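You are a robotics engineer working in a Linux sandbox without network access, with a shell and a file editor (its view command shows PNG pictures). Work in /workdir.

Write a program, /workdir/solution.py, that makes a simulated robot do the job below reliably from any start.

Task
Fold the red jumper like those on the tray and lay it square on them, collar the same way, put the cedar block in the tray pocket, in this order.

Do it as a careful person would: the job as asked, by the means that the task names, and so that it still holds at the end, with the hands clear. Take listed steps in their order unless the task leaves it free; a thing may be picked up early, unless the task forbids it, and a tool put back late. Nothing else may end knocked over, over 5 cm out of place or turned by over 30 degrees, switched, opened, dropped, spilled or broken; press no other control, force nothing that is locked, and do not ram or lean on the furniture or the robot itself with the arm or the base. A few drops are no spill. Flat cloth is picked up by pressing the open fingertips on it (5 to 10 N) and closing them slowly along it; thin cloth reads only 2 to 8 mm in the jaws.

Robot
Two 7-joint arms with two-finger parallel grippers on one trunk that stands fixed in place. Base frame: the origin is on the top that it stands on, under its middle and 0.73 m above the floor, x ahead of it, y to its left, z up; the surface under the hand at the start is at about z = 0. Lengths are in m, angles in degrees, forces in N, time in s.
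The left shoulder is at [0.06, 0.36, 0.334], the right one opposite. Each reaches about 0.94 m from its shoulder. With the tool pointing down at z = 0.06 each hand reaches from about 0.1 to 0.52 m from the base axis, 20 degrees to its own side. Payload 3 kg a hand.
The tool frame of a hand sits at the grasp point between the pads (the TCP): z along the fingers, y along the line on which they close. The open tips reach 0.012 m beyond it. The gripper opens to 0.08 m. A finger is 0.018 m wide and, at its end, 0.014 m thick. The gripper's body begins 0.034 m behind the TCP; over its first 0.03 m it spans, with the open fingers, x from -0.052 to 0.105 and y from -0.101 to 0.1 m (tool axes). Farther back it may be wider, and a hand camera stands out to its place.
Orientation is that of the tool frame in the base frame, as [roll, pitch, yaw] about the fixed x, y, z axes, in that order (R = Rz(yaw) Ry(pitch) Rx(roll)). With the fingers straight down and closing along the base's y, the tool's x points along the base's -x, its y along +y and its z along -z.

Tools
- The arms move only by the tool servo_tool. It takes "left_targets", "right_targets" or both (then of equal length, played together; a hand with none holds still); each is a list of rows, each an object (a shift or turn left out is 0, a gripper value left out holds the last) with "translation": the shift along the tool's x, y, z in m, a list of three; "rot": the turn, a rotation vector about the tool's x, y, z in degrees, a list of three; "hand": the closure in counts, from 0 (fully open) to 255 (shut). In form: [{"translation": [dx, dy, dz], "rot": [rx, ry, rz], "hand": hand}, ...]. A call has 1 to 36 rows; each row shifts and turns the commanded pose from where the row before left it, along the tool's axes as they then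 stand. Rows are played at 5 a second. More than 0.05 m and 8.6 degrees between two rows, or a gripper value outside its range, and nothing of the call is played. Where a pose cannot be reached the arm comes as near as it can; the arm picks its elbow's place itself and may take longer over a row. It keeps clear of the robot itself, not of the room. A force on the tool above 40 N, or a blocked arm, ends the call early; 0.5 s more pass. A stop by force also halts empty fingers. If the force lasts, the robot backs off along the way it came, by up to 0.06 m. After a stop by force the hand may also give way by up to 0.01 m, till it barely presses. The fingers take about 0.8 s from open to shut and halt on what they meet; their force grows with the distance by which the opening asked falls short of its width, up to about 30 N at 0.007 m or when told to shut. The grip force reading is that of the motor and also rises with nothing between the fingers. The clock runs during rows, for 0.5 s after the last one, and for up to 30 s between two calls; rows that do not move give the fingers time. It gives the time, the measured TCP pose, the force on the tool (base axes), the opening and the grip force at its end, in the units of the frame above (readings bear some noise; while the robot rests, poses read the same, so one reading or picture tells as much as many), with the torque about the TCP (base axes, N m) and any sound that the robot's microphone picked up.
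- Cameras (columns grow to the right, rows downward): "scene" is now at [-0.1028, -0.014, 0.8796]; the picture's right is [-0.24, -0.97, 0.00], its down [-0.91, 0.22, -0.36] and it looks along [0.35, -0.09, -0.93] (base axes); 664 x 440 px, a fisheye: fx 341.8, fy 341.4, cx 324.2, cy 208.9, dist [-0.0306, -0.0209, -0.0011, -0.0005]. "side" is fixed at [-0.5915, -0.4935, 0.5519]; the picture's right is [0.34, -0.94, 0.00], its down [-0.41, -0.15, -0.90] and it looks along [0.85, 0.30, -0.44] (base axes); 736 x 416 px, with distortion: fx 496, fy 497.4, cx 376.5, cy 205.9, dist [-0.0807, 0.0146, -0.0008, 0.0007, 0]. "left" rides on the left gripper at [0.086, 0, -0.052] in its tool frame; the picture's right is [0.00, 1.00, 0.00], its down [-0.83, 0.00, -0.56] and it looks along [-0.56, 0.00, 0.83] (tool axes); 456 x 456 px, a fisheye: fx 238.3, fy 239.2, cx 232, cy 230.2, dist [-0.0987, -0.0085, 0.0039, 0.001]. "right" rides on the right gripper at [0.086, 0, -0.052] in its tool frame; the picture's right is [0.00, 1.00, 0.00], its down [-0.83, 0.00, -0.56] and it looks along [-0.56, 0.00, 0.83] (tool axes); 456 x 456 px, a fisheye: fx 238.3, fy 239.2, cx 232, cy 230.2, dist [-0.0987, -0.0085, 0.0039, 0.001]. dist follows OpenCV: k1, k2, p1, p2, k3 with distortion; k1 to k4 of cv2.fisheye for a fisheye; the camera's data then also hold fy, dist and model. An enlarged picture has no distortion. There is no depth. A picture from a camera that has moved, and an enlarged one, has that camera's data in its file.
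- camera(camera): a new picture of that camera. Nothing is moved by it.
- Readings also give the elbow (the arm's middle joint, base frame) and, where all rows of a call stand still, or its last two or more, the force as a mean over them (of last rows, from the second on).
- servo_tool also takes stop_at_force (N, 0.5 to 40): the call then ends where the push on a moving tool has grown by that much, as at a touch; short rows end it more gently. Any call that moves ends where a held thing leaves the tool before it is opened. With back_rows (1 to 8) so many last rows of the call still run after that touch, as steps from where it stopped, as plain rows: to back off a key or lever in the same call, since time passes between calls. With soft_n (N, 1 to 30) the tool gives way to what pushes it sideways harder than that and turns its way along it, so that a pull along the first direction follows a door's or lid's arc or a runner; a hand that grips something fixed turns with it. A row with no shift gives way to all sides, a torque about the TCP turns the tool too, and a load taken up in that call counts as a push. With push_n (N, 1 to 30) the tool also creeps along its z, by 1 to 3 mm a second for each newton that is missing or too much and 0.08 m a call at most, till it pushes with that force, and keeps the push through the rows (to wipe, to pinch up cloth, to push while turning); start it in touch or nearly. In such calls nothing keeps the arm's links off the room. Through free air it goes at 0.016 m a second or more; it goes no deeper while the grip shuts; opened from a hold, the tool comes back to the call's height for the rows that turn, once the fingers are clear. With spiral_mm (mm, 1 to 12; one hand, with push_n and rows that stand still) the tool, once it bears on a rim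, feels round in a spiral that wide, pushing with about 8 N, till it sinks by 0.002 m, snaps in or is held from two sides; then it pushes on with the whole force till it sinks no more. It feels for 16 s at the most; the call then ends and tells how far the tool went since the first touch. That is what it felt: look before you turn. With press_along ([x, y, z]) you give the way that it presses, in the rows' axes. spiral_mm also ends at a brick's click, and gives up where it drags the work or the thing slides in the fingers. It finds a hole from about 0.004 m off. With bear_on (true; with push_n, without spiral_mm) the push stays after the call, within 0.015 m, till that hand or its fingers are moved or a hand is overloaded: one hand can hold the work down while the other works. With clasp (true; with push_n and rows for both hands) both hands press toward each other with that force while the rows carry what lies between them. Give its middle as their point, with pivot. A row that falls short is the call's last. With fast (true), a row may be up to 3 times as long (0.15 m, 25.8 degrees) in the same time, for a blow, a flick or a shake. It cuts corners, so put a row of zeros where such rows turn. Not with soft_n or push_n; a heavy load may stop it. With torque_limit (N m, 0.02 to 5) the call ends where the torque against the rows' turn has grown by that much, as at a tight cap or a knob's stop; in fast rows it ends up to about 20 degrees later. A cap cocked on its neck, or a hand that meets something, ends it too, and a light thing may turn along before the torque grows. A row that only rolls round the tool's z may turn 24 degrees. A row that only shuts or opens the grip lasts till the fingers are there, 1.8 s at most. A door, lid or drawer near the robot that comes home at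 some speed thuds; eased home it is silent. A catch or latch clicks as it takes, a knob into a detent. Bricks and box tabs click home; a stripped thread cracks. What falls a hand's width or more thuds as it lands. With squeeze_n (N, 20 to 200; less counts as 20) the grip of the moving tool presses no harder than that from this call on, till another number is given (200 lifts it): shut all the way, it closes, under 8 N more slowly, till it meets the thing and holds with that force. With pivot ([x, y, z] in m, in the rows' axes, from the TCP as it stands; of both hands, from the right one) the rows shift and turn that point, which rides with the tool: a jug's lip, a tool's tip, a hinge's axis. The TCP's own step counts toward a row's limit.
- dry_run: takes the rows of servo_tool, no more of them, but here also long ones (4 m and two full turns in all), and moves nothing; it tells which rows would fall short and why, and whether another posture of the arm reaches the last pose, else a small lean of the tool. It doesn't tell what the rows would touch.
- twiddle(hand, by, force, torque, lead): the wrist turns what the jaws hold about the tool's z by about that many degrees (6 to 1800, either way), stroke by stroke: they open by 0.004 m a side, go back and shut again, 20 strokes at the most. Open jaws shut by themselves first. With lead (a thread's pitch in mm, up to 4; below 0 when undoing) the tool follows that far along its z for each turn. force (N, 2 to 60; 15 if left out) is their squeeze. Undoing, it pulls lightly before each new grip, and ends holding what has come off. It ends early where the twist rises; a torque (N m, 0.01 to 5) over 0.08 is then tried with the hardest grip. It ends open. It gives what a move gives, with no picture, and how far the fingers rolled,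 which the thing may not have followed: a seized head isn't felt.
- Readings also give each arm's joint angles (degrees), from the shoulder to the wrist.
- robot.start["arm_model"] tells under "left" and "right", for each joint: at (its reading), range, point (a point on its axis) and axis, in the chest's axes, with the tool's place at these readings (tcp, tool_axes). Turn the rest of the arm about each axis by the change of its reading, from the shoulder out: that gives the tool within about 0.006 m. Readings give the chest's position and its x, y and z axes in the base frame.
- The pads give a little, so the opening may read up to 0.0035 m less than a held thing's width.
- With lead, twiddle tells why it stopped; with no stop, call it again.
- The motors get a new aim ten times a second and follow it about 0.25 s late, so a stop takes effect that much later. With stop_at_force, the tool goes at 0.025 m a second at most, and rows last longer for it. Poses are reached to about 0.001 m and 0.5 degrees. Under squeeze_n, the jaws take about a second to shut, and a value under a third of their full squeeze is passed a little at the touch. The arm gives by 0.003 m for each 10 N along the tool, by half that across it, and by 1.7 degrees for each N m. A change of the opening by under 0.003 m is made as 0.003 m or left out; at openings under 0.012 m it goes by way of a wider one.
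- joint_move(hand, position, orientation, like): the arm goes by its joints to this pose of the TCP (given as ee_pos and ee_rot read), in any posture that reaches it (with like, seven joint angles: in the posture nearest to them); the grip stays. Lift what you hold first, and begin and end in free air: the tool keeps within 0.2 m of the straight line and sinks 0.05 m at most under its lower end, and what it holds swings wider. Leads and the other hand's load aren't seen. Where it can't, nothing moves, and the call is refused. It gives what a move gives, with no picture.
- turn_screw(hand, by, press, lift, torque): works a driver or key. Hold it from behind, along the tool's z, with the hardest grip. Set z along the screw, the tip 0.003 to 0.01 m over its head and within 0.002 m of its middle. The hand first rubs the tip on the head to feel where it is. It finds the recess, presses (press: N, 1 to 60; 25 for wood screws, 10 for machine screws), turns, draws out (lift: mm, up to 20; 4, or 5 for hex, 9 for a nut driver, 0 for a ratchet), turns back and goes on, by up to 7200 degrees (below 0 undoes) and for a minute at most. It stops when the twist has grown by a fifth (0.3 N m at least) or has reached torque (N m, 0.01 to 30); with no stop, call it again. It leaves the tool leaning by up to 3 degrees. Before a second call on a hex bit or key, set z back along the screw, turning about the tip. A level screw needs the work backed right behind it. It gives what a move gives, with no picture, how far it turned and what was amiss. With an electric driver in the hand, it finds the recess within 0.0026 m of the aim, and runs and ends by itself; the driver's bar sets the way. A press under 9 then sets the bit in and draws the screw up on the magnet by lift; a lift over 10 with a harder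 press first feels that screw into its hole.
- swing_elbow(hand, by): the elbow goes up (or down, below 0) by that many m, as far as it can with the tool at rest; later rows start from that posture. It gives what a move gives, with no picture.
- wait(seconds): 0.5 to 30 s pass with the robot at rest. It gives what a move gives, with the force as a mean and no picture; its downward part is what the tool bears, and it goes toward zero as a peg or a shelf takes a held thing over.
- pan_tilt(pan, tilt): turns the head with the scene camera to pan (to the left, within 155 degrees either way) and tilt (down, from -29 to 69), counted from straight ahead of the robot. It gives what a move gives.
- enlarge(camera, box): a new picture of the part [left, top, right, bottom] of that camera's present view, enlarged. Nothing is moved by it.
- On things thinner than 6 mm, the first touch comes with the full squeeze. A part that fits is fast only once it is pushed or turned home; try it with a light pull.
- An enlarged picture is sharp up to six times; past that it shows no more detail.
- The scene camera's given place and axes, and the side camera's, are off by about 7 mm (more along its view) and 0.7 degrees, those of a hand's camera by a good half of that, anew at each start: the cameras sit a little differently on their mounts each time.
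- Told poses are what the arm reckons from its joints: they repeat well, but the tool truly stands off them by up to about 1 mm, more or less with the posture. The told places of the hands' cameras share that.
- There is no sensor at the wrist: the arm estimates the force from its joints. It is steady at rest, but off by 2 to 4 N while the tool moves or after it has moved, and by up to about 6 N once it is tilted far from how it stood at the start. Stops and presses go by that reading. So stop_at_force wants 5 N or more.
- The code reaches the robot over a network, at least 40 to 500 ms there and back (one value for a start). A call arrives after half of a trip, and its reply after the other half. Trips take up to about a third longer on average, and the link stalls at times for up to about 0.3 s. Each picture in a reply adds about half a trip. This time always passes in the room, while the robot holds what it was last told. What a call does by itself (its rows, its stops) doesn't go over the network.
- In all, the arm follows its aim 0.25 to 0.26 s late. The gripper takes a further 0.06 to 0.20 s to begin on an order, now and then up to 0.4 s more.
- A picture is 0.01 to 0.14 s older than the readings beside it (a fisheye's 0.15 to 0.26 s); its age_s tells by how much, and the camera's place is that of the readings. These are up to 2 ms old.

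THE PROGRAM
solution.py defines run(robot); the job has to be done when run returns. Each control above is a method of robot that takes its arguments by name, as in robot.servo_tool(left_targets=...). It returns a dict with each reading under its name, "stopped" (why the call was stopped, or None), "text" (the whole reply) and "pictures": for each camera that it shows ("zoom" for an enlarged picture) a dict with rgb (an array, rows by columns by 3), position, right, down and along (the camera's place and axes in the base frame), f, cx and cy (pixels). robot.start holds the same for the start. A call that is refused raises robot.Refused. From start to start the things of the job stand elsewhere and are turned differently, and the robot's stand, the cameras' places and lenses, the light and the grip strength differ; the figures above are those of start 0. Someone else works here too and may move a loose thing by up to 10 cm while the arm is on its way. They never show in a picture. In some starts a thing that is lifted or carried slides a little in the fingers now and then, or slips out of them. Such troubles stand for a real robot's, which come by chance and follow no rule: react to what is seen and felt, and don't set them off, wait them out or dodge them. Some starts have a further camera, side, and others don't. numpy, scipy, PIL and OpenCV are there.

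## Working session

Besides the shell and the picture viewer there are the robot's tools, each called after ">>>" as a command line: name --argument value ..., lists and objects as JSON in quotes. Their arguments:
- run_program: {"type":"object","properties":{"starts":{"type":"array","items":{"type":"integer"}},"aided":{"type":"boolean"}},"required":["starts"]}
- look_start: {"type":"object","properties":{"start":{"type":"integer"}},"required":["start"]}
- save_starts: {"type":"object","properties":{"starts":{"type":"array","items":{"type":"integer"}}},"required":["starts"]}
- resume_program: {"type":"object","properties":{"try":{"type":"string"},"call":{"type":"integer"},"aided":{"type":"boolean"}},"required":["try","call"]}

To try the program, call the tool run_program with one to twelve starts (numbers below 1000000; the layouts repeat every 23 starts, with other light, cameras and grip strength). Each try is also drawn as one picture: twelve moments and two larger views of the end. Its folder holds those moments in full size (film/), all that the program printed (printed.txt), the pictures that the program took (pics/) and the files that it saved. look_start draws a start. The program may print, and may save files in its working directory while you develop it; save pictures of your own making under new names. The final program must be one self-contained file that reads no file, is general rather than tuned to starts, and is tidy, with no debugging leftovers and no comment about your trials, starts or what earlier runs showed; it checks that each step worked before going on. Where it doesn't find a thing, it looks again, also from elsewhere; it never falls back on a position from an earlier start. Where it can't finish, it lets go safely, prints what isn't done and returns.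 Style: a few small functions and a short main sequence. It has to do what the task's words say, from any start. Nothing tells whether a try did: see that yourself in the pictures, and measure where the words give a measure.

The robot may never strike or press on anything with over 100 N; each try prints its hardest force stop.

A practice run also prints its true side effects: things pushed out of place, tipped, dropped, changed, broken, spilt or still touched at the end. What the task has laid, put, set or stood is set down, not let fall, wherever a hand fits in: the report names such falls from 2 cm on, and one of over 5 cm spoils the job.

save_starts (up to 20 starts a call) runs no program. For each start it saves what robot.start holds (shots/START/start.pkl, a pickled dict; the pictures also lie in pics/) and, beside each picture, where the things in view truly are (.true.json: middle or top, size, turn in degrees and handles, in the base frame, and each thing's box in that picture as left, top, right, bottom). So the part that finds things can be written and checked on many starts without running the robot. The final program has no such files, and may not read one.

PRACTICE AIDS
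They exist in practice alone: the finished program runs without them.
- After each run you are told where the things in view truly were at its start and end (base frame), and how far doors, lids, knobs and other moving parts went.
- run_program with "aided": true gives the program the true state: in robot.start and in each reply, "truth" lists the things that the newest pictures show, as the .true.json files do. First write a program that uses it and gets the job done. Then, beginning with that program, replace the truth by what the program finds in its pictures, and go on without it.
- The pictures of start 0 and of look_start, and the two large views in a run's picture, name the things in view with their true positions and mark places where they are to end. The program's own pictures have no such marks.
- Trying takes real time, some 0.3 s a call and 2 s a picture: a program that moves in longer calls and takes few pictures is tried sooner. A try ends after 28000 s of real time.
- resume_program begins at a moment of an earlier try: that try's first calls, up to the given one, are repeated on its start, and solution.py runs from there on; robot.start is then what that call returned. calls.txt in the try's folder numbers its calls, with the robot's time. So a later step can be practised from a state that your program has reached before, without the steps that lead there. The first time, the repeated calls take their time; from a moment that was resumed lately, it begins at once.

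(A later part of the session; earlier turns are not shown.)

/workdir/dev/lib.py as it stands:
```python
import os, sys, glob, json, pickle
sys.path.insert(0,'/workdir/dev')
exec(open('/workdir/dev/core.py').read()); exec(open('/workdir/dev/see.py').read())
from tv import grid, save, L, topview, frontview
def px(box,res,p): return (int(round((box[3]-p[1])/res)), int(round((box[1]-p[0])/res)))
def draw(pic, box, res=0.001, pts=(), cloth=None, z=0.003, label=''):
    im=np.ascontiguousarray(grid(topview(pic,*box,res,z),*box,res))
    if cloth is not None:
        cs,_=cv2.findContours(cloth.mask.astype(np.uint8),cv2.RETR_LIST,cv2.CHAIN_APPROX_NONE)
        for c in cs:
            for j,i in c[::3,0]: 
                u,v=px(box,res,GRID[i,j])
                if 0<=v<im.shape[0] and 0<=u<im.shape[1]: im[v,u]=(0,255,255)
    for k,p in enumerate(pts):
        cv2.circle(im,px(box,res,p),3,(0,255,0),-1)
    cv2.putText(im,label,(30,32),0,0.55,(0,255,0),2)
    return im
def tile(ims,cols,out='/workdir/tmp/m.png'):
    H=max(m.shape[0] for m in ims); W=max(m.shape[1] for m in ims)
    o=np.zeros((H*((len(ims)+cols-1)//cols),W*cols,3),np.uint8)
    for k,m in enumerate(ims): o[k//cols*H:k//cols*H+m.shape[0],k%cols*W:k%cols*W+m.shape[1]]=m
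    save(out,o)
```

```bash
cd /workdir; cat fin/a_arms.py; cat fin/b_see.py
```

```text
"""Fold the red jumper, lay it on the pile in the tray, then put the cedar block in the tray's pocket.

The jumper is hung up by one cuff, stretched between both and laid down doubled, front outward. Its hem is brought
level with the collar, the sleeves are folded over it, and the bundle is turned over onto the pile by its collar end.
All places are in the base frame, mirrored so that the jumper and the "near" arm are at positive y.
"""
import time, pickle, os, traceback  #dbg
from contextlib import suppress

import cv2
import numpy as np
from scipy import ndimage
from scipy.spatial.transform import Rotation as Rot
np.set_printoptions(suppress=True)  #dbg
START = int(os.getcwd().split('start')[-1].split('_')[0]) if 'start' in os.getcwd() else 0  #dbg
K = START // 23  #dbg
def log(*a):  #dbg
    with open('log.txt', 'a') as f: print(*[np.round(x, 3) if isinstance(x, (float, np.ndarray, np.floating)) else x for x in a], file=f)  #dbg

NEAR, FAR = HANDS = ("near", "far")
SIDE = {NEAR: 1, FAR: -1}
HOME = {NEAR: np.array([0.45, 0.43, 0.45, 0, 0, 0]), FAR: np.array([0.28, -0.66, 0.3, 0, 0, 0])}
UP = np.array([0, 0, 1.0, 0, 0, 0])
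TOOL_DOWN = np.diag([-1.0, 1.0, -1.0])
CAMERA_AT = np.array([0.086, 0.0, -0.052])
PALM = np.array([[x, y, -0.034] for x in (-0.035, 0.035) for y in (-0.105, -0.05, 0.05, 0.105)] + [[-0.052, 0, -0.034], [0.11, 0, -0.036]])
WRIST_BACK, WRIST_ASIDE, UPPER_ARM, FOREARM = 0.207, 0.088, 0.3266, 0.3928
EASY_REACH, CLOSE_REACH, FULL_REACH, ELBOW_BACK = (0.257, 0.69), (0.232, 0.69), (0.21, 0.71), 1.88
BASE_CLEAR, WALL_CLEAR = 0.195, 0.075

BLOCK, BLOCK_GRIP = np.array([0.07, 0.032]), 0.018
TRAY_WIDTH, TRAY_LENGTH, POCKET_IN, POCKET_FLOOR, POCKET_RIM = 0.23, 0.32, 0.039, 0.006, 0.03
PILE_TOP, PILE_WIDEST = 0.057, 0.042
HANG_HEIGHT, HOLD = 0.78, 0.068
PATIENCE = 550

CELL = 0.002
GRID = np.mgrid[-0.2:0.8:CELL, -1:1:CELL].transpose(1, 2, 0)


class Trouble(Exception):
    """A step didn't come out as it should."""


def expect(condition, otherwise):
    if not condition:
        raise Trouble(otherwise)


def other(hand):
    return FAR if hand == NEAR else NEAR


def unit(v):
    return np.asarray(v, float) / (np.linalg.norm(v, axis=-1, keepdims=True) + 1e-12)


def heading(v):
    return np.degrees(np.arctan2(v[1], v[0]))


def toward(angle):
    return np.array([np.cos(np.radians(angle)), np.sin(np.radians(angle))])


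def wrap(angle):
    return (angle + 180) % 360 - 180


def counts(width):
    return int(round(255 * (1 - width / 0.08)))


def pose(xy, z, yaw, lean=(0, 0)):
    """x, y, z, the yaw that the hand's camera faces, and the lean of the fingertips in x and y."""
    return np.array([xy[0], xy[1], z, yaw, lean[0], lean[1]], float)


def rotation(p):
    lean = Rot.from_rotvec([p[5], -p[4], 0], degrees=True)
    return (lean * Rot.from_euler("z", p[3], degrees=True)).as_matrix() @ TOOL_DOWN


def palm(p, leans):
    """The corners of the gripper's body at this pose, for each of the leans."""
    tilts = Rot.from_rotvec(leans @ [[0, -1, 0], [1, 0, 0]], degrees=True).as_matrix()
    return p[:3] + (tilts @ rotation(pose(p, 0, p[3])) @ PALM.T).transpose(0, 2, 1)


def view(xy, height, yaw, lean=20):
    """The pose that puts a hand's camera over this place, with the fingers out of its way."""
    p = pose(xy, height, yaw, -lean * toward(yaw))
    p[:3] -= rotation(p) @ CAMERA_AT
    return p


class Arms:
    """The robot's two arms and their cameras."""

    def __init__(self, robot):
        self.robot, self.now = robot, robot.start
        self.wall, self.ground, self.reach = 0.6, lambda xy: 0.0, EASY_REACH
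        self.shut, self.free = dict.fromkeys(HANDS, False), dict(HOME)
        self.n = 0  #dbg
        self.face(1)

    def face(self, side):
        """Call the left arm (1) or the right arm (-1) the near one."""
        self.mirror = np.array([1.0, side, 1.0])
        self.name = dict(zip(HANDS[::side], ("left", "right")))
        feet = {h: self.robot.start["arm_model"][self.name[h]]["point"][0] for h in HANDS}
        self.shoulder = {h: (np.array([*feet[h][:2], 0]) + self.now["chest position"]) * self.mirror for h in HANDS}
        self.aim = dict(HOME)
        self.aim = {h: self.measured(h) for h in HANDS}

    def call(self, name, **arguments):
        t = time.time()  #dbg
        self.n += 1  #dbg
        try:
            reply = getattr(self.robot, name)(**arguments)
        except self.robot.Refused as refusal:
            log(f"[{self.n}] {name} REFUSED {refusal}")  #dbg
            raise Trouble(str(refusal))
        if "left_ee_pos" in reply:
            self.now = reply
        extra = [l for l in reply['text'].split('\n') if l.split(':')[0] not in self.robot.start and not any(k in l for k in ('joints allow', 'mean force', 'so far', 'stopped in'))] if name not in ('camera', 'enlarge') else ''  #dbg
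        if name not in ('camera', 'enlarge'): log(f"[{self.n}] {name} real {time.time()-t:.0f} sim {reply.get('time')} {str(reply.get('stopped') or '')[:110]} {str(extra or '')[:260]}")  #dbg
        return reply

    def show(self, h):  #dbg
        r, n = self.now, self.name[h]  #dbg
        log('   ', h, self.at(h), self.aim[h][3:].round(), 'F', r[n+'_force'], 'w', str(r[n+'_gripper_width']), 'q', np.round(r[n+'_joint angles']).astype(int).tolist(), 'elb', np.round(self.mirror * r[n+'_elbow'], 2), 'ELBOWBACK' * (r[n+'_elbow'][0] < -0.07))  #dbg
#dbg
    def truth(self, name='red jumper'):  #dbg
        for x in self.now.get('truth') or []:  #dbg
            if x['name'] == name: return {k: np.array(v) * self.mirror if k in ('centre', 'top', 'own_corners', 'neck', 'corners') else v * self.mirror[1] if k == 'yaw' else v for k, v in x.items()}  #dbg
#dbg
    def tr(self):  #dbg
        t = self.truth()  #dbg
        if t: log('    T', *[np.round(t[k], 3).tolist() for k in ('own_corners', 'neck', 'lies_open', 'top_z')])  #dbg
#dbg
    def shot(self, tag, point=None, half=0.25, camera='scene'):  #dbg
        camera = self.name.get(camera, camera)  #dbg
        if camera not in self.robot.start['pictures']: return  #dbg
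        if point is None:  #dbg
            pic = self.call('camera', camera=camera)['pictures'][camera]  #dbg
        else:  #dbg
            pic = self.seen[camera]; u, v = project(pic, point); h = pic['f'] * half / np.linalg.norm(np.array(point) - pic['position']); H, W = pic['rgb'].shape[:2]  #dbg
            pic = self.call('enlarge', camera=camera, box=[int(x) for x in (max(u - h, 0), max(v - h, 0), min(u + h, W), min(v + h, H))])['pictures']['zoom']  #dbg
        pic = self.keep(pic, tag)  #dbg
        if point is None: self.seen[camera] = pic  #dbg
#dbg
    seen = {}  #dbg
    def keep(self, pic, tag):  #dbg
        pic = {**pic, **{k: np.array(pic[k]) * self.mirror for k in ("position", "right", "down", "along")}}  #dbg
        pic['truth'] = self.truth(); pic['all'] = {x['name']: self.truth(x['name']) for x in self.now.get('truth') or []}  #dbg
        pickle.dump(pic, open(f'{self.n:03d}_{tag}.pkl', 'wb'))  #dbg
        return pic  #dbg
#dbg
    tag = 'pic'  #dbg
    def snap(self, hand):
        pic = self.call("camera", camera=self.name[hand])["pictures"][self.name[hand]]
        self.seen[self.name[hand]] = self.keep(pic, self.tag); self.tr()  #dbg
        return {**pic, **{k: np.array(pic[k]) * self.mirror for k in ("position", "right", "down", "along")}}

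    def at(self, hand):
        return self.mirror * self.now[self.name[hand] + "_ee_pos"]

    def mirrored(self, axes):
        return axes * np.outer(self.mirror, self.mirror)

    def axes(self, hand):
        return self.mirrored(Rot.from_euler("xyz", self.now[self.name[hand] + "_ee_rot"], degrees=True).as_matrix())

    def width(self, hand):
        return self.now[self.name[hand] + "_gripper_width"]

    def has_cloth(self, hand):
        return 0.001 < self.width(hand) < 0.02

    def measured(self, hand):
        axes = self.axes(hand)
        lean = np.degrees(np.arccos(np.clip(-axes[2, 2], -1, 1))) * unit(axes[:2, 2])
        upright = rotation(pose((0, 0), 0, 0, lean)).T @ axes
        yaw = self.aim[hand][3] + wrap(-heading(upright[:, 0]) - self.aim[hand][3])
        return pose(self.at(hand), self.at(hand)[2], yaw, lean)

    def outward(self, hand, xy):
        return unit(np.asarray(xy)[:2] - self.shoulder[hand][:2])

    def inside(self, xy):
        """That place, or the nearest one that is clear of the arms' bases and the wall."""
        return np.array([np.clip(xy[0], BASE_CLEAR, self.wall - WALL_CLEAR), xy[1]])

    def strain(self, hand, p, leans):
        """For each lean, by how much the arm is folded, stretched, tipped back or out toward the wall too far."""
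        size = np.radians(np.linalg.norm(leans, axis=1, keepdims=True))
        tips = np.hstack([np.sin(size) * unit(leans), -np.cos(size)])
        back = np.r_[-self.outward(hand, p), 0]
        wrist = p[:3] - WRIST_BACK * tips + WRIST_ASIDE * unit(back - (tips @ back)[:, None] * tips)
        reach = np.linalg.norm(wrist - self.shoulder[hand], axis=1)
        rise = np.arcsin((wrist[:, 2] - self.shoulder[hand][2]) / reach)
        rise += np.arccos(np.clip((UPPER_ARM ** 2 + reach ** 2 - FOREARM ** 2) / (2 * UPPER_ARM * reach), -1, 1))
        front = np.maximum(palm(p, leans)[..., 0].max(1), p[0] - 0.26 * tips[:, 0] + 0.06)
        return np.max([self.reach[0] - reach, reach - self.reach[1], 0.2 * (rise - ELBOW_BACK), front - self.wall, 0 * reach], axis=0)

    def eased(self, hand, p):
        """The pose, leant toward or away from the shoulder just enough to be in easy reach."""
        more = np.arange(-60, 65, 0.5)
        leans = p[4:] + more[:, None] * self.outward(hand, p)
        return np.r_[p[:4], leans[np.argmin(np.abs(more) + 1e4 * self.strain(hand, p, leans))]]

    def clear(self, hand, p, leans, margin):
        """For each lean, whether the pose is in easy reach with the gripper's body this far above tray and pile."""
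        corners = palm(p, leans)
        return (self.strain(hand, p, leans) < 0.002) & (corners[..., 2] > self.ground(corners[..., :2]) + margin).all(1)

    def stance(self, hand, xy, z, yaw, flips=(0, 360)):
        """A pose in reach and clear of the tray, with level fingertips that close as nearly across this yaw as can be."""
        for turn in sorted(range(-90, 91, 5), key=abs):
            for flip in flips:
                p = pose(xy, z, yaw + turn + flip)
                if -200 < SIDE[hand] * (p[3] - heading(self.outward(hand, xy))) < 126:
                    leans = np.array(sorted(range(-35, 16), key=abs))[:, None] * toward(p[3])
                    good = self.clear(hand, p, leans, 0.012)
                    if good.any():
                        return np.r_[p[:4], leans[np.argmax(good)]]
        raise Trouble(f"the {self.name[hand]} hand can't reach {np.round(xy * self.mirror[:2], 2)}")

    def above(self, hand, xy):
        """An easy pose high above this place, or as near to that as the robot's body and the wall allow."""
        xy = np.clip(xy[0], 0.27, self.wall - 0.17), xy[1]
        return self.eased(hand, pose(xy, 0.2, heading(self.outward(hand, (0.4, xy[1])))))

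    def swing(self, hand, p):
        """Take the arm by its joints to a pose, elbow up, or in a straight line if that is refused."""
        bearing, reach = heading(self.outward(hand, p)), np.linalg.norm(p[:2] - self.shoulder[hand][:2])
        like = [-SIDE[hand] * bearing, 90 * (reach - 0.2 - p[2]), 0, 120, 0, 55, SIDE[hand] * (p[3] - bearing)]
        turn = Rot.from_matrix(self.mirrored(rotation(p))).as_euler("xyz", degrees=True)
        try:
            self.call("joint_move", hand=self.name[hand], position=(p[:3] * self.mirror).tolist(),
                      orientation=turn.tolist(), like=[float(v) for v in like])
        except Trouble:
            return self.move({hand: [p]})
        self.aim[hand] = p
        self.show(hand)  #dbg
        self.check([hand])

    def go(self, hand, p):
        """Take an empty hand through free air to a pose; the arm draws in to swing past the wall."""
        def inboard(q):
            return self.eased(hand, pose((self.wall - 0.2, q[1]), max(q[2], 0.2), q[3]) if q[0] > self.wall - 0.17 else q)
        if np.allclose(self.aim[hand][:4], p[:4], atol=0.01):
            return
        if self.aim[hand][0] > self.wall - 0.17:
            with suppress(Trouble):
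                self.move({hand: [inboard(self.aim[hand])]})
        ends, foot = np.array([self.aim[hand], inboard(p)]), self.shoulder[hand][:2]
        radii, bearings = np.linalg.norm(ends[:, :2] - foot, axis=1), heading((ends[:, :2] - foot).T)
        if foot[0] + (np.linspace(*radii) * toward(np.linspace(*bearings))[0]).max() > self.wall - 0.14:
            for q in ends[radii > 0.45]:
                self.swing(hand, self.eased(hand, pose(foot + 0.4 * self.outward(hand, q), max(q[2], 0.24), q[3])))
        self.swing(hand, ends[1])
        if p[0] > ends[1, 0]:
            self.move({hand: [p]})

    def short(self, hands):
        return max(np.linalg.norm(self.at(h) - self.aim[h][:3]) for h in hands)

    def check(self, hands):
        short = self.short(hands)
        if self.now["stopped"] or short > 0.01:
            self.aim.update({h: self.measured(h) for h in hands})
            log('SHORT', short)  #dbg
            expect(short < 0.04, self.now["stopped"] or "a hand fell short")

    def path(self, ways, speed):
        """Way points of each hand, turned into poses a fifth of a second apart."""
        start, steps = {h: self.measured(h) for h in ways}, {h: [] for h in ways}
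        for ends in zip(*[zip([start[h]] + w[:-1], w) for h, w in ways.items()]):
            legs = np.array([[self.eased(h, p) for p in np.linspace(a, b, 25)] for h, (a, b) in zip(ways, ends)])
            legs[:, 0] = [([start[h]] + steps[h])[-1] for h in ways]
            gaps = np.diff(legs, axis=1)
            cost = np.maximum(np.linalg.norm(gaps[..., :3], axis=2) * 5 / speed, np.linalg.norm(gaps[..., 3:], axis=2) / 7.5)
            clock = np.r_[0, np.cumsum(cost.max(0) + 1e-6)]
            ticks = np.linspace(0, clock[-1], int(np.ceil(clock[-1])) + 1)[1:]
            for h, leg in zip(ways, legs):
                steps[h] += list(np.array([np.interp(ticks, clock, c) for c in leg.T]).T)
        return {h: [*s[:-1], 0.4 * ([start[h]] + s)[-2] + 0.6 * s[-1], s[-1]] for h, s in steps.items()}

    def rows(self, hand, poses):
        here, axes, rows = self.at(hand), self.axes(hand), []
        for p in poses:
            then = rotation(p)
            rows.append({"translation": (axes.T @ (p[:3] - here) * self.mirror).tolist(),
                         "rot": Rot.from_matrix(self.mirrored(axes.T @ then)).as_rotvec(degrees=True).tolist()})
            here, axes = p[:3], then
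        return rows

    def reaches(self, hand, way):
        steps = self.path({hand: way}, 0.23)[hand]
        rows = self.rows(hand, steps[::-(len(steps) // 36 + 1)][::-1])
        return "every row is in reach" in self.call("dry_run", **{self.name[hand] + "_targets": rows})["text"]

    def play(self, rows, **options):
        """Play the rows, and tell whether they ran to their end."""
        self.shut.update({h: row["hand"] == 255 for h in rows for row in rows[h] if "hand" in row})
        for first in range(0, max(map(len, rows.values())), 36):
            self.call("servo_tool", **{self.name[h] + "_targets": r[first:first + 36] for h, r in rows.items()}, **options)
            if self.now["stopped"] or "out of reach" in self.now["text"]:
                break
        for h in rows: self.show(h)  #dbg
        return not self.now["stopped"]

    def move(self, ways, speed=0.23, opening=None, rest=0, retries=2):
        """Take the hands through their way points together; arms that get stuck raise their elbows and go on."""
        steps = self.path(ways, speed)
        rows = {h: self.rows(h, s + s[-1:] * rest) for h, s in steps.items()}
        for h in ways:
            self.aim[h] = steps[h][-1]
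            if opening is not None:
                rows[h][0]["hand"] = counts(opening)
        if self.play(rows) and retries and self.short(ways) > 0.02:
            done = np.argmin(sum(np.linalg.norm(np.array(s)[:-1, :3] - self.at(h), axis=1) for h, s in steps.items()))
            log('STUCK', done, len(rows[h]))  #dbg
            for h in ways:
                self.mind_elbow(h, 0)
            return self.move({h: s[done + 1:] for h, s in steps.items()}, speed, retries=retries - 1)
        self.check(ways)
        for h in ways:
            self.mind_elbow(h, 0.11)

    def together(self, *pairs, **options):
        self.move({h: [pair[h] for pair in pairs] for h in HANDS}, **options)

    def feel(self, ends, speed=0.025):
        """Move slowly till the hands meet resistance, and tell whether they came all the way."""
        free = self.play({h: self.rows(h, s) for h, s in self.path({h: [p] for h, p in ends.items()}, speed).items()}, stop_at_force=7)
        self.aim.update({h: self.measured(h) for h in ends})
        return free

    def mind_elbow(self, hand, drift):
        """Bring the elbow back up if it has drifted this far sideways."""
        ahead = self.outward(hand, self.at(hand) - WRIST_BACK * self.axes(hand)[:, 2])
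        elbow = self.mirror * self.now[self.name[hand] + "_elbow"] - self.shoulder[hand]
        if abs(ahead[0] * elbow[1] - ahead[1] * elbow[0]) > drift and self.reach == EASY_REACH:
            with suppress(Trouble):
                self.call("swing_elbow", hand=self.name[hand], by=0.25)
            self.show(hand)  #dbg

    def fingers(self, hands, width):
        self.play({h: [{"hand": counts(width)}] for h in hands})

    def let_go(self, hands, width=0.03, rise=0.09):
        self.fingers(hands, width)
        self.move({h: [self.aim[h] + rise * UP] for h in hands})

    def put_down(self):
        """Set whatever the hands hold down on a free place, and draw them back."""
        for hand in (FAR, NEAR):
            with suppress(Trouble):
                if self.shut[hand] and self.width(hand) > (0.001 if hand == NEAR else 0.02):
                    here = self.aim[hand]
                    low = pose(self.free[hand], BLOCK_GRIP, here[3], here[4:])
                    self.move({hand: [here + max(0.2 - here[2], 0) * UP, low + 0.18 * UP, low + 0.04 * UP]})
                    self.feel({hand: low})
            with suppress(Trouble):
                self.fingers([hand], min(self.width(hand) + 0.03, 0.08))
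                here, apart = self.aim[hand], max(0.3 - np.linalg.norm(self.at(NEAR) - self.at(FAR)), 0)
                if here[2] < 0.18:
                    self.move({hand: [here + 0.05 * UP, self.above(hand, here[:2] + (0, SIDE[hand] * apart))]})


class Frame:
    """Axes on the table: v runs along, u runs across toward the near arm's side."""

    def __init__(self, origin, along):
        self.origin, self.along = np.array(origin), unit(along)
        self.side = self.along[::-1] * (-1, 1) * np.sign(self.along[0])
        self.turn = heading(self.side) - 90

    def at(self, u, v):
        return self.origin + u * self.side + v * self.along

    def of(self, points):
        return (points - self.origin) @ np.array([self.side, self.along]).T


def project(pic, points):
    """Where points show in a fisheye picture."""
    x, y, z = [(np.asarray(points) - pic["position"]) @ pic[axis] for axis in ("right", "down", "along")]
    r = np.hypot(x, y) + 1e-12
    angle = np.arctan2(r, z)
    spread = np.where(angle < 1.3, angle * np.polyval(np.r_[pic["dist"][3::-1], 1], angle ** 2), 100) / r if pic.get('model') == 'fisheye' else np.where(angle < 1.3, np.tan(angle), 100) / r  #dbg
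    if False:  #dbg
      \spread = np.where(angle < 1.3, angle * np.polyval(np.r_[pic["dist"][3::-1], 1], angle ** 2), 100) / r
    return np.stack([pic["cx"] + pic["f"] * x * spread, pic["cy"] + pic.get("fy", pic["f"]) * y * spread], -1)


def largest(mask):
    n, labels, stats, _ = cv2.connectedComponentsWithStats(ndimage.binary_opening(mask, np.ones((3, 3))).astype(np.uint8))
    return labels == 1 + np.argmax(stats[1:, 4]) if n > 1 else labels > 0


def span(values):
    expect(len(values) > 10, "too little of it is seen")
    return np.percentile(values, [0.5, 99.5])


class Sight:
    """A picture as it would look from straight above the height z, sorted by colour against the table's wood."""

    def __init__(self, pic, z=0.003):
        pixels = project(pic, np.dstack([GRID, np.full(GRID.shape[:2], z)])).astype(np.float32)
        rgb = cv2.remap(pic["rgb"], pixels[..., 0], pixels[..., 1], cv2.INTER_LINEAR)
        self.rgb = rgb  #dbg
        seen = rgb.max(-1) > 12
        r, g, b = np.log(cv2.GaussianBlur(rgb.astype(np.float32), (0, 0), 0.8) + 4).transpose(2, 0, 1)
        self.distance = np.linalg.norm(GRID - pic["position"][:2], axis=-1)
        sample = seen & (g - b > 0.25) & (r - g > 0.05) & (r - g < g - b) & (self.distance < 0.4) & (GRID[..., 0] < 0.4)
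        expect(sample.any(), "the table isn't in view")
        sample &= g > np.percentile(g[sample], 90) - 0.35
        red, yellow, light = [c - np.median(c[sample]) for c in (r - g, g - b, g)]
        self.light, warm = light, red - 0.3 * yellow + 0.13 * np.minimum(light, 0)
        self.lines = cv2.GaussianBlur(light, (0, 0), 3) - cv2.GaussianBlur(light, (0, 0), 0.7)
        self.warm, self.yellow = warm, yellow  #dbg
        self.cedar = seen & (warm > 0.045) & (warm < 0.185) & (yellow > -0.22)
        self.wood = seen & (np.abs(red) < 0.2) & (yellow > -0.15) & (light > -0.45)
        self.grey = seen & (red < 0) & (yellow < -0.17)
        self.red = seen & (red - yellow > 0.42) & (red > 0.25) & (yellow < -0.08)
        self.brown = seen & (red > 0.17) & (light < -0.25) & ~self.red


class Cloth:
    """The red jumper's outline at the height z."""

    def __init__(self, pic, z=0.003):
        sight = Sight(pic, z)
        self.dark = sight.lines
        self.mask = ndimage.binary_fill_holes(largest(ndimage.binary_closing(sight.red, np.ones((3, 3)))))
        self.points = GRID[self.mask]
        expect(len(self.points) * CELL ** 2 > 0.003, "the red jumper isn't in view")

    def tip(self):
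        """A place on the narrow end that sticks out most from the heap, and the heading from it into the cloth."""
        depth = cv2.distanceTransform(self.mask.astype(np.uint8), cv2.DIST_L2, 5)
        full = cv2.GaussianBlur(self.mask.astype(np.float32), (0, 0), 0.015 / CELL)[self.mask]
        tip = self.points[np.argmax(np.linalg.norm(self.points - GRID[depth > 0.9 * depth.max()].mean(0), axis=1) - 0.1 * full)]
        inward = unit(self.points[np.linalg.norm(self.points - tip, axis=1) < 0.04].mean(0) - tip)
        return tip + 0.008 * inward, heading(inward)

    def cuff(self, way):
        """The middle of the end that reaches farthest that way, and the heading from it along the sleeve."""
        reach = self.points @ way
        gap = np.linalg.norm(self.points - self.points[reach > reach.max() - 0.002].mean(0), axis=1)
        expect(gap.max() > 0.11, "no sleeve is in view")
        inward = unit(self.points[(gap > 0.06) & (gap < 0.11)].mean(0) - self.points[gap < 0.06].mean(0))
        depth = self.points[gap < 0.08] @ inward
        return self.points[gap < 0.08][depth < depth.min() + 0.03].mean(0), heading(inward)

    def body(self, f):
        """The frame on the middle of the fold, the doubled body's length at either side and its width at the far end."""
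        for _ in range(2):
            u, v = f.of(self.points).T
            folds, tops = np.array([span(v[np.abs(u - at) < 0.015]) for at in (-0.06, 0.06)]).T
            sides = span(u[(v > tops.mean() - 0.035) & (np.abs(u) < 0.19)])
            f = Frame(f.at(sides.mean(), folds.mean()), f.along - f.side * (folds[1] - folds[0]) / 0.12)
        return f, tops - folds, np.ptp(sides)

    def lines(self, f, origin=(0, 0)):
        """How much darker than its surroundings each cell is, and its u and v."""
        return self.dark, *np.moveaxis(f.of(GRID) - origin, -1, 0)

    def shoulders_show(self, f):
        """Whether the sloping lines of the shoulders show on the doubled body."""
        dark, u, v = self.lines(f)
        rows = ((v + 0.45 * np.abs(u)) / CELL).astype(int)
        contrast = [np.ptp(ndimage.mean(dark, rows * (np.abs(u - at) < 0.028), range(71, 94))) for at in (-0.085, 0.085)]
        log('shoulders', np.array(contrast))  #dbg
        return sum(contrast) > 0.11


def oblongs(mask):
    """The middle, the two sides (the longer first) and the heading of each patch that is a rectangle."""
    labels, _ = ndimage.label(ndimage.binary_opening(mask, np.ones((5, 5))))
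    for label, part in enumerate(ndimage.find_objects(labels), 1):
        points = GRID[part][ndimage.binary_fill_holes(labels[part] == label)]
        middle, size, angle = cv2.minAreaRect(points.astype(np.float32))
        if len(points) * CELL ** 2 > 0.75 * np.prod(np.add(size, CELL)):
            yield middle, np.sort(size)[::-1], angle + 90 * (size[0] < size[1])


def find_block(pic, table):
    """The pose at which the cedar block is gripped, with its heading as the yaw: on the table, tray or pile."""
    for floor, level, darkest in ((0, 0.011, -1.0), (POCKET_FLOOR, 0.02, -0.5), (table.top, 0.02, -0.5)):
        sight = Sight(pic, floor + level)
        fits = [(np.abs(size - BLOCK - 0.005).max(), *middle, angle)
                for middle, size, angle in oblongs(sight.cedar & (sight.light > darkest) & (sight.distance < 0.42) & (GRID[..., 0] < table.edge))
                if (np.abs(size - BLOCK - 0.009) < 0.016).all() and table.on_pile(middle) == (floor == table.top)]
        log('block', floor, np.array(sorted(fits)[:2]))  #dbg
        if fits:
            return pose(min(fits)[1:3], floor + BLOCK_GRIP, min(fits)[3])
    raise Trouble("the cedar block isn't in view")


def find_tray(pic):
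    """The frame in the middle of the tray's pocket, whose v runs toward the pile."""
    points = GRID[largest(Sight(pic, POCKET_RIM).brown)]
    expect(len(points) * CELL ** 2 > 0.012, "the tray isn't in view")
    middle, size, angle = cv2.minAreaRect(points.astype(np.float32))
    along = toward(angle + 90 * (abs(size[0] - TRAY_WIDTH) < abs(size[1] - TRAY_WIDTH)))
    f = Frame(middle, along * np.sign((middle - points.mean(0)) @ along))
    u, v = f.of(points).T
    sides = span(u[v < span(v)[0] + 0.06])
    expect(abs(np.ptp(sides) - TRAY_WIDTH) < 0.025, "the tray's pocket isn't in full view")
    return Frame(f.at(sides.mean(), span(v)[0] + POCKET_IN), f.along)


class Table:
    """The table's far edge, the tray and the pile on it."""

    def __init__(self, pic):
        self.tray, sight = find_tray(pic), Sight(pic, PILE_WIDEST)
        self.edge = span(GRID[largest(Sight(pic).wood).sum(1) > 0.1 / CELL, 0, 0])[1]
        top = largest(sight.grey & (np.abs(self.tray.of(GRID) - (0, 0.17)) < (0.11, 0.125)).all(-1))
        uv = self.tray.of(GRID[top])
        spans = np.array([span(c) for c in uv.T])
        self.spot, self.size = spans.mean(1), np.ptp(spans, axis=1) + 0.008
        expect(self.size.min() > 0.14, "the pile isn't in view")
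        self.neckline = max((-1, 1), key=lambda end: sight.lines[top][(np.abs(uv - self.spot - (0, 0.04 * end)) < (0.04, 0.025)).all(1)].std())
        side = np.array([self.tray.at(TRAY_WIDTH / 2, v - POCKET_IN) for v in np.linspace(0, TRAY_LENGTH, 9)])
        self.rim = side[side[:, 0] >= min(0.22, side[:, 0].max()), 1].max()
        self.ahead, self.top = np.sign(self.pile().along[0]), PILE_TOP
        x = min(self.edge - 0.055, 0.38)
        side = np.array([self.tray.at(-TRAY_WIDTH / 2, v - POCKET_IN) for v in np.linspace(0, TRAY_LENGTH, 9)])
        self.park = np.array([x, max(side[np.argmin(np.abs(side[:, 0] - x)), 1] - 0.12, -0.35)])

    def pile(self):
        """The frame in the middle of the pile, whose v runs toward the collar."""
        return Frame(self.tray.at(*self.spot), self.tray.along * self.neckline)

    def on_pile(self, xy, margin=0.0):
        return (np.abs(self.pile().of(xy)) < self.size / 2 + margin).all(-1)

    def in_pocket(self, xy):
        return (np.abs(self.tray.of(xy)) < (0.085, 0.022)).all()

    def ground(self, xy):
        on_tray = (np.abs(self.tray.of(xy) - (0, TRAY_LENGTH / 2 - POCKET_IN)) < np.array([TRAY_WIDTH, TRAY_LENGTH]) / 2 + 0.01).all(-1)
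        return np.where(self.on_pile(xy, 0.01), self.top, POCKET_RIM * on_tray)


def search(b, hand, xy, find, height=0.42, yaw=None):
    """Look down at a place, and from round about it if need be, till find() makes sense of a picture."""
    b.go(other(hand), HOME[other(hand)])
    for left, shift in zip((3, 2, 1, 0), ((0, 0), (0.08, 0.05), (0, -0.2), (0, 0.2))):
        b.go(hand, view(np.add(xy, shift), height, 90 * (hand == FAR) if yaw is None else yaw))
        try:
            return find(b.snap(hand))
        except Trouble:
            log('NOT FOUND', traceback.format_exc()[-200:])  #dbg
            if not left:
                raise
```

```bash
cd /workdir; python3 dev/raw.py 036 Tlay,hem,peel,two 400 4 238,261
```

```text
13
```

View /workdir/tmp/m.png

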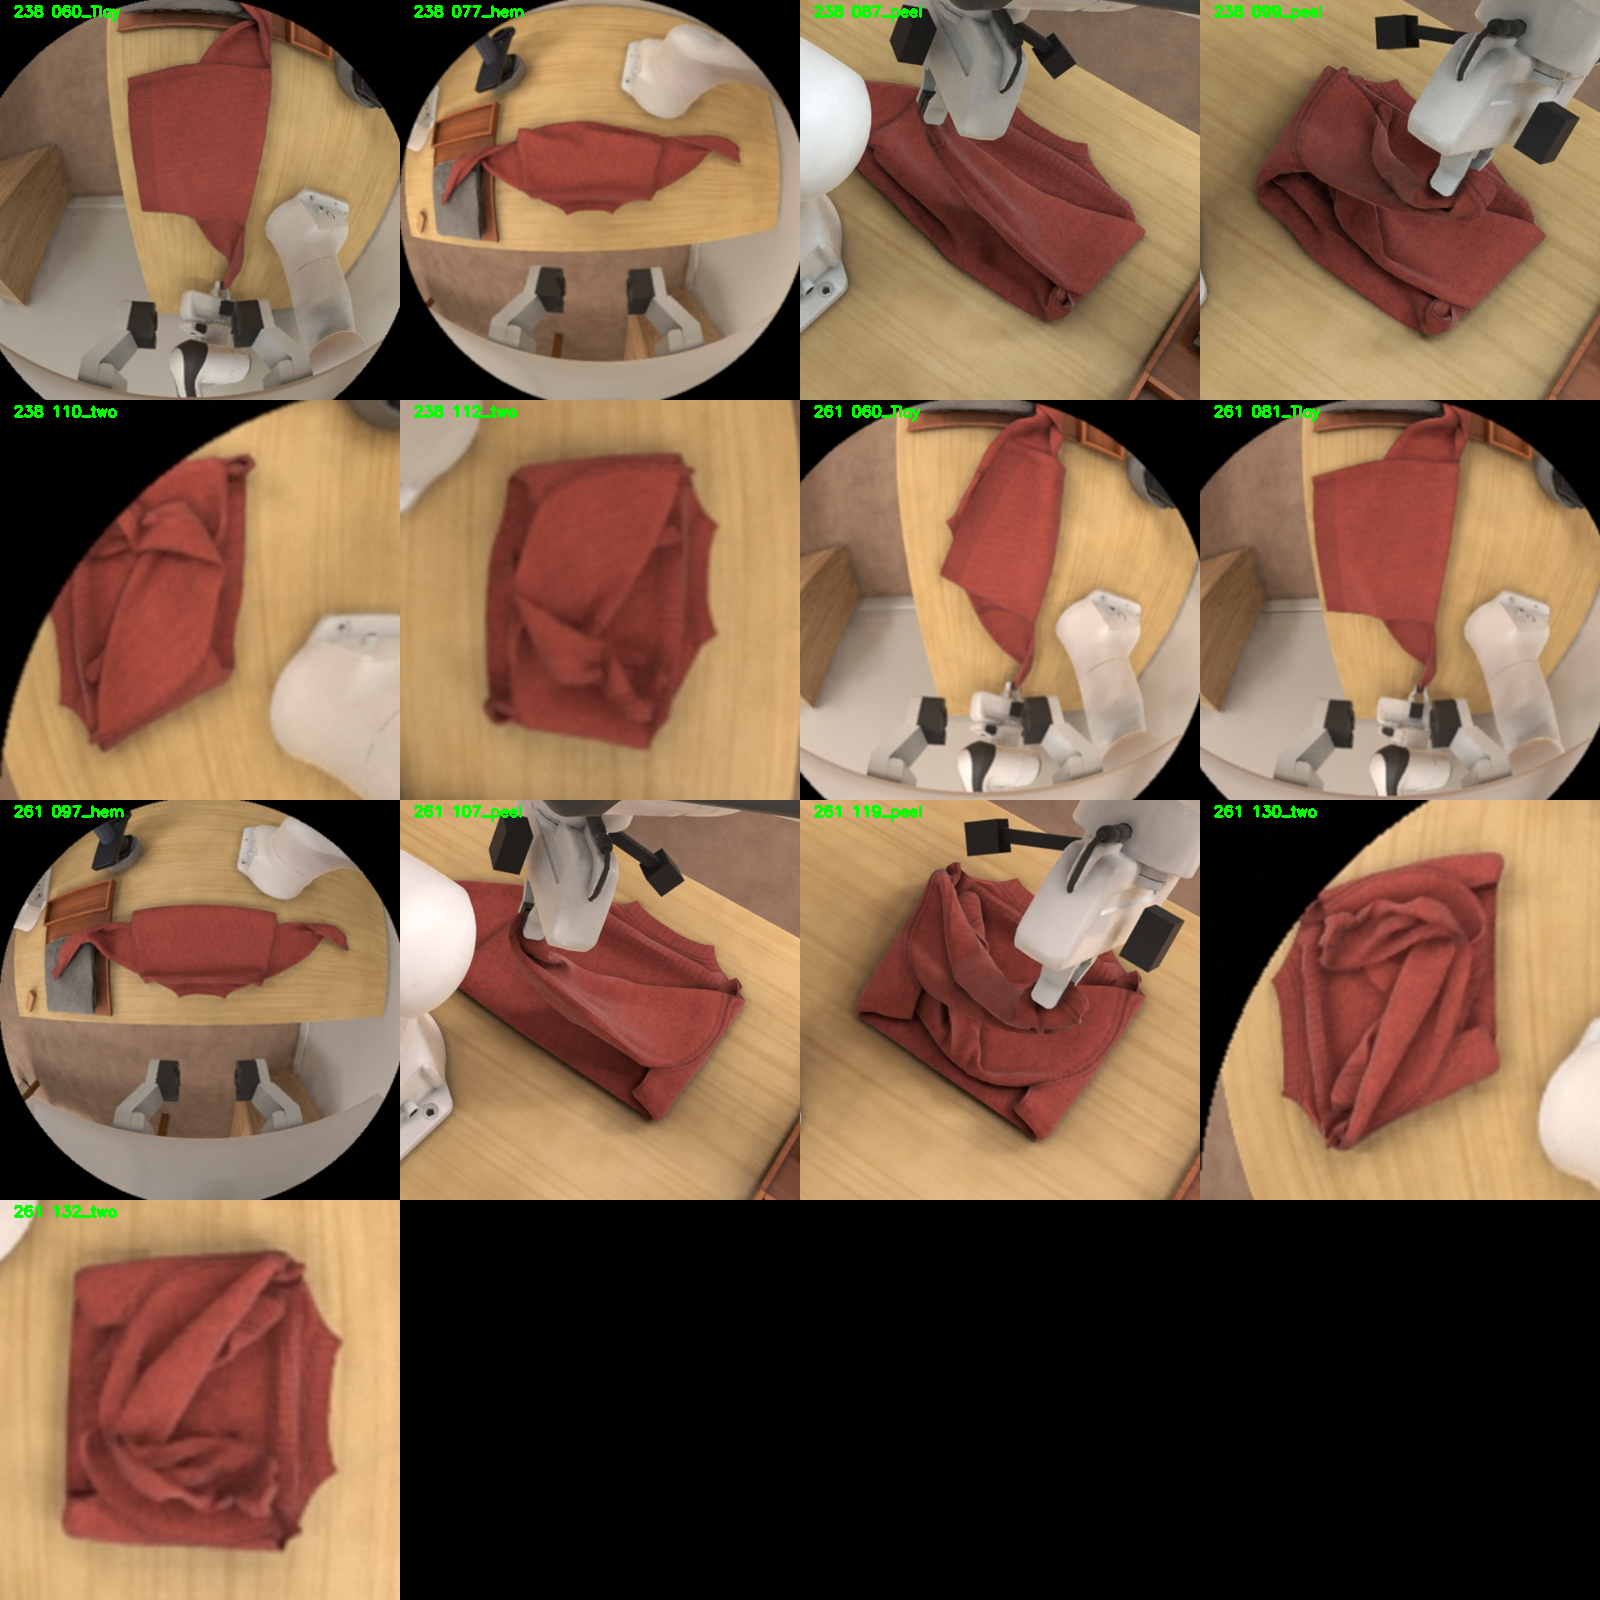

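```bash
cd /workdir; for r in 030 031 032 033 034 035 036; do for d in runs/${r}_start*; do s=${d##*start}; l=$((s%23)); case $l in 2|3|6|8|12|15|17|19) echo "== $r $s L$l $(grep -m1 '^table' $d/log.txt | cut -c1-30)"; grep -E "^(Tlay|hem|package)" $d/log.txt | cut -c1-130;; esac; done; done
```

```text
== 031 2 L2 
== 032 100 L8 table 0.413 rim -0.015 pile [ 
Tlay [0.195 0.198] turn -0.953 lengths [0.21  0.206] hem 0.254 creases 0.029 neck [0.002 0.15 ]
hem [0.166 0.196] turn 0.0 lengths [0.176 0.172] hem 0.256 creases 0.025 neck [0.001 0.183] caps [ 0.163  0.136 -0.158  0.131]
package 0.172 [-0.104  0.102] 0.206 ends [-0.102  0.096] [-0.102  0.104] v [0.002 0.174] height 0.047
== 032 29 L6 table 0.469 rim 0.074 pile [ 0
Tlay [0.254 0.275] turn -2.004 lengths [0.206 0.206] hem 0.251 creases 0.029 neck [0.003 0.143]
hem [0.221 0.274] turn -1.007 lengths [0.176 0.174] hem 0.254 creases 0.025 neck [0.002 0.181] caps [ 0.163  0.133 -0.158  0.133]
package 0.171 [-0.094  0.11 ] 0.205 ends [-0.094  0.112] [-0.092  0.108] v [-0.001  0.172] height 0.045
== 032 42 L19 table 0.461 rim 0.072 pile [ 0
Tlay [0.25  0.268] turn -1.875 lengths [0.208 0.206] hem 0.255 creases 0.028 neck [-0.001  0.147]
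hem [0.222 0.257] turn 0.0 lengths [0.18  0.176] hem 0.262 creases 0.021 neck [0.004 0.181] caps [ 0.165  0.134 -0.153  0.13 ]
package 0.175 [-0.105  0.109] 0.214 ends [-0.107  0.111] [-0.105  0.108] v [0.    0.176] height 0.047
== 032 61 L15 table 0.471 rim 0.07 pile [ 0.
Tlay [0.269 0.262] turn -0.954 lengths [0.208 0.206] hem 0.254 creases 0.02 neck [0.    0.145]
hem [0.24  0.262] turn -1.913 lengths [0.176 0.18 ] hem 0.258 creases 0.025 neck [0.004 0.18 ] caps [ 0.163  0.13  -0.156  0.134]
package 0.176 [-0.09   0.087] 0.176 ends [-0.097  0.085] [-0.084  0.085] v [-0.007  0.177] height 0.052
== 032 81 L12 table 0.461 rim 0.04 pile [ 0.
Tlay [0.255 0.237] turn -0.952 lengths [0.208 0.204] hem 0.252 creases 0.021 neck [0.001 0.149]
hem [0.235 0.234] turn -0.953 lengths [0.177 0.17 ] hem 0.26 creases 0.022 neck [0.003 0.175] caps [ 0.164  0.125 -0.158  0.125]
package 0.17 [-0.107  0.108] 0.215 ends [-0.106  0.106] [-0.112  0.11 ] v [0.    0.172] height 0.05
== 033 140 L2 table 0.467 rim 0.081 pile [ 0
Tlay [0.265 0.28 ] turn -1.049 lengths [0.206 0.206] hem 0.253 neck [0.002 0.143] 0.002 cuff 1
hem [0.235 0.275] turn -0.908 lengths [0.178 0.178] hem 0.25 neck [0.007 0.178] caps [ 0.168  0.13  -0.152  0.129]
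package 0.172 [-0.106  0.106] 0.212 ends [-0.105  0.107] [-0.105  0.105] v [0.    0.174] height 0.055
== 033 146 L8 table 0.423 rim -0.017 pile [ 
Tlay [0.229 0.194] turn -0.971 lengths [0.202 0.202] hem 0.258 neck [0.004 0.144] 0.002 cuff 1
hem [0.184 0.188] turn 1.884 lengths [0.188 0.182] hem 0.246 neck [0.    0.195] caps [ 0.161  0.148 -0.158  0.14 ]
package 0.182 [-0.109  0.101] 0.21 ends [-0.105  0.097] [-0.109  0.102] v [0.001 0.183] height 0.047
== 033 150 L12 table 0.467 rim 0.038 pile [ 0
Tlay [0.242 0.219] turn -5.711 lengths [0.163 0.183] hem 0.208 neck [0.031 0.167] 0.002 cuff 1
Tlay [0.276 0.232] turn -1.933 lengths [0.2   0.193] hem 0.258 neck [0.004 0.149] 0.002 cuff 1
hem [0.249 0.227] turn -0.958 lengths [0.176 0.182] hem 0.24 neck [0.008 0.182] caps [ 0.168  0.133 -0.152  0.132]
package 0.177 [-0.105  0.103] 0.208 ends [-0.104  0.1  ] [-0.103  0.104] v [-0.     0.176] height 0.055
== 033 153 L15 table 0.463 rim 0.075 pile [ 0
Tlay [0.268 0.273] turn -1.84 lengths [0.206 0.2  ] hem 0.25 neck [-0.004  0.146] 0.002 cuff 1
hem [0.236 0.269] turn -1.517 lengths [0.178 0.18 ] hem 0.264 neck [0.    0.183] caps [ 0.161  0.136 -0.159  0.137]
package 0.175 [-0.098  0.099] 0.198 ends [-0.096  0.1  ] [-0.098  0.097] v [0.001 0.177] height 0.053
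== 033 157 L19 table 0.467 rim 0.075 pile [ 0
Tlay [0.273 0.275] turn -2.712 lengths [0.206 0.201] hem 0.255 neck [-0.005  0.144] 0.002 cuff 1
hem [0.242 0.266] turn 0.0 lengths [0.188 0.176] hem 0.264 neck [-0.003  0.18 ] caps [ 0.153  0.133 -0.162  0.128]
package 0.18 [-0.09   0.108] 0.198 ends [-0.096  0.11 ] [-0.086  0.104] v [-0.    0.18] height 0.052
== 033 164 L3 table 0.465 rim 0.066 pile [ 0
Tlay [0.25  0.271] turn -1.906 lengths [0.206 0.204] hem 0.249 neck [-0.001  0.145] 0.002 cuff 1
hem [0.213 0.267] turn -0.953 lengths [0.184 0.178] hem 0.26 neck [0.002 0.188] caps [ 0.161  0.14  -0.158  0.138]
Tlay [0.216 0.294] turn -1.94 lengths [0.192 0.19 ] hem 0.25 neck [0.005 0.135] 0.006 cuff 1
Tlay [0.249 0.265] turn -1.002 lengths [0.202 0.2  ] hem 0.252 neck [0.003 0.143] 0.006 cuff 1
== 033 167 L6 table 0.473 rim 0.076 pile [ 0
Tlay [0.27  0.279] turn -2.097 lengths [0.208 0.206] hem 0.258 neck [0.002 0.146] 0.002 cuff 1
hem [0.227 0.279] turn -1.051 lengths [0.186 0.186] hem 0.252 neck [-0.001  0.195] caps [ 0.161  0.148 -0.159  0.142]
package 0.182 [-0.092  0.101] 0.192 ends [-0.099  0.103] [-0.088  0.097] v [-0.002  0.182] height 0.052
== 033 178 L17 table 0.469 rim 0.075 pile [ 0
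Tlay [0.253 0.264] turn -0.886 lengths [0.162 0.18 ] hem 0.194 neck [0.006 0.163] 0.002 cuff 1
Tlay [0.278 0.27 ] turn -1.869 lengths [0.198 0.19 ] hem 0.26 neck [0.    0.149] 0.002 cuff 1
hem [0.251 0.264] turn -0.879 lengths [0.18  0.181] hem 0.238 neck [0.002 0.18 ] caps [ 0.163  0.133 -0.155  0.126]
package 0.176 [-0.097  0.105] 0.202 ends [-0.094  0.1  ] [-0.094  0.103] v [-0.001  0.175] height 0.053
Tlay [0.232 0.279] turn -2.812 lengths [0.218 0.216] hem 0.255 neck [0.003 0.141] 0.002 cuff 1
== 034 186 L2 table 0.465 rim 0.086 pile [ 0
Tlay [0.251 0.275] turn -1.567 lengths [0.16  0.181] hem 0.185 neck [0.006 0.161] 0.002 cuff 1
Tlay [0.269 0.282] turn -2.616 lengths [0.206 0.201] hem 0.254 neck [-0.003  0.148] 0.002 cuff 1
hem [0.241 0.285] turn -2.675 lengths [0.183 0.181] hem 0.256 neck [-0.004  0.182] caps [ 0.156  0.133 -0.164  0.136]
package 0.178 [-0.095  0.102] 0.197 ends [-0.098  0.102] [-0.089  0.103] v [-0.001  0.178] height 0.051
== 034 187 L3 table 0.471 rim 0.078 pile [ 0
Tlay [0.245 0.29 ] turn -2.62 lengths [0.215 0.213] hem 0.259 neck [-0.009  0.142] 0.002 cuff 1
hem [0.209 0.286] turn -0.95 lengths [0.186 0.176] hem 0.256 neck [-0.008  0.183] caps [ 0.151  0.139 -0.168  0.132]
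package 0.18 [-0.095  0.103] 0.198 ends [-0.09   0.104] [-0.096  0.1  ] v [-0.001  0.182] height 0.053
== 034 192 L8 table 0.419 rim -0.02 pile [ 0
Tlay [0.225 0.191] turn -0.971 lengths [0.202 0.202] hem 0.256 neck [0.008 0.147] 0.002 cuff 1
== 034 201 L17 table 0.473 rim 0.067 pile [ 0
Tlay [0.279 0.262] turn -0.97 lengths [0.194 0.192] hem 0.262 neck [0.006 0.15 ] 0.002 cuff 1
hem [0.254 0.263] turn -0.0 lengths [0.176 0.182] hem 0.25 neck [0.002 0.18 ] caps [ 0.162  0.132 -0.157  0.127]
package 0.173 [-0.099  0.111] 0.21 ends [-0.101  0.109] [-0.097  0.109] v [-0.002  0.174] height 0.053
== 035 209 L2 table 0.457 rim 0.088 pile [ 0
Tlay [0.23 0.29] turn -1.747 lengths [0.202 0.198] hem 0.252 neck [0.002 0.146] 0.006 cuff 1
Tlay [0.237 0.287] turn -2.702 lengths [0.206 0.204] hem 0.25 neck [-0.007  0.142] 0.002 cuff 0
hem [0.204 0.283] turn -1.903 lengths [0.178 0.172] hem 0.256 neck [-0.003  0.178] caps [-0.162  0.131  0.159  0.139]
package [0.003 0.179] [-0.092  0.1  ] 0.192 length 0.175
== 035 215 L8 table 0.419 rim -0.02 pile [ 0
Tlay [0.205 0.194] turn -0.97 lengths [0.21  0.208] hem 0.258 neck [0.004 0.146] 0.002 cuff 1
hem [0.172 0.195] turn 1.793 lengths [0.186 0.178] hem 0.256 neck [-0.006  0.183] caps [ 0.158  0.14  -0.164  0.126]
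package [-0.003  0.177] [-0.106  0.099] 0.205 length 0.182
== 035 219 L12 table 0.465 rim 0.04 pile [ 0.
Tlay [0.218 0.216] turn -6.707 lengths [0.165 0.188] hem 0.224 neck [0.038 0.17 ] 0.002 cuff 1
Tlay [0.252 0.237] turn -1.749 lengths [0.204 0.202] hem 0.251 neck [-0.001  0.146] 0.002 cuff 1
hem [0.222 0.237] turn -1.73 lengths [0.186 0.185] hem 0.26 neck [0.001 0.183] caps [ 0.16   0.131 -0.161  0.136]
package [-0.001  0.181] [-0.091  0.101] 0.192 length 0.185
== 035 222 L15 table 0.465 rim 0.071 pile [ 0
Tlay [0.243 0.267] turn -0.97 lengths [0.208 0.208] hem 0.256 neck [-0.001  0.15 ] 0.002 cuff 1
hem [0.206 0.263] turn 0.0 lengths [0.186 0.184] hem 0.255 neck [0.001 0.193] caps [ 0.162  0.146 -0.157  0.144]
package [0.008 0.187] [-0.095  0.099] 0.194 length 0.185
== 035 226 L19 table 0.457 rim 0.07 pile [ 0.
Tlay [0.23  0.267] turn -1.683 lengths [0.206 0.202] hem 0.253 neck [-0.002  0.152] 0.002 cuff 1
hem [0.197 0.272] turn -0.969 lengths [0.188 0.182] hem 0.242 neck [-0.008  0.192] caps [ 0.154  0.143 -0.165  0.143]
package [0.006 0.185] [-0.094  0.102] 0.197 length 0.185
== 036 236 L6 table 0.469 rim 0.069 pile [ 0
Tlay [0.258 0.26 ] turn -1.843 lengths [0.21  0.208] hem 0.257 neck [0.008 0.146] 0.002 cuff 1
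hem [0.224 0.263] turn -0.005 lengths [0.188 0.186] hem 0.25 neck [-0.     0.185] caps [ 0.162  0.14  -0.158  0.134]
package [-0.001  0.184] [-0.099  0.102] 0.201 length 0.187
Tlay [0.256 0.27 ] turn -2.86 lengths [0.211 0.21 ] hem 0.254 neck [0.002 0.143] 0.002 cuff 1
== 036 238 L8 table 0.417 rim -0.012 pile [ 
Tlay [0.173 0.203] turn -0.97 lengths [0.212 0.21 ] hem 0.26 neck [-0.004  0.15 ] 0.002 cuff 1
hem [0.147 0.19 ] turn -5.811 lengths [0.174 0.174] hem 0.277 neck [0.025 0.178] caps [ 0.18   0.115 -0.139  0.142]
package [0.006 0.169] [-0.117  0.121] 0.238 length 0.174
== 036 249 L19 table 0.467 rim 0.073 pile [ 0
Tlay [0.253 0.272] turn -0.955 lengths [0.206 0.206] hem 0.254 neck [-0.005  0.146] 0.002 cuff 1
hem [0.214 0.266] turn 1.823 lengths [0.186 0.18 ] hem 0.25 neck [-0.007  0.191] caps [ 0.154  0.148 -0.164  0.137]
package [0.006 0.186] [-0.096  0.096] 0.192 length 0.183
package [0.034 0.19 ] [-0.102  0.091] 0.193 length 0.18
== 036 261 L8 table 0.417 rim -0.013 pile [ 
Tlay [0.173 0.195] turn -1.117 lengths [0.164 0.179] hem 0.187 neck [0.004 0.162] 0.002 cuff 1
Tlay [0.196 0.196] turn -1.972 lengths [0.206 0.206] hem 0.256 neck [0.    0.147] 0.002 cuff 1
hem [0.163 0.196] turn -1.1 lengths [0.184 0.181] hem 0.247 neck [-0.002  0.186] caps [ 0.157  0.136 -0.162  0.133]
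package [0.002 0.18 ] [-0.103  0.101] 0.204 length 0.182grep: runs/031_start2/log.txt: No such file or directory
grep: runs/031_start2/log.txt: No such file or directory
```

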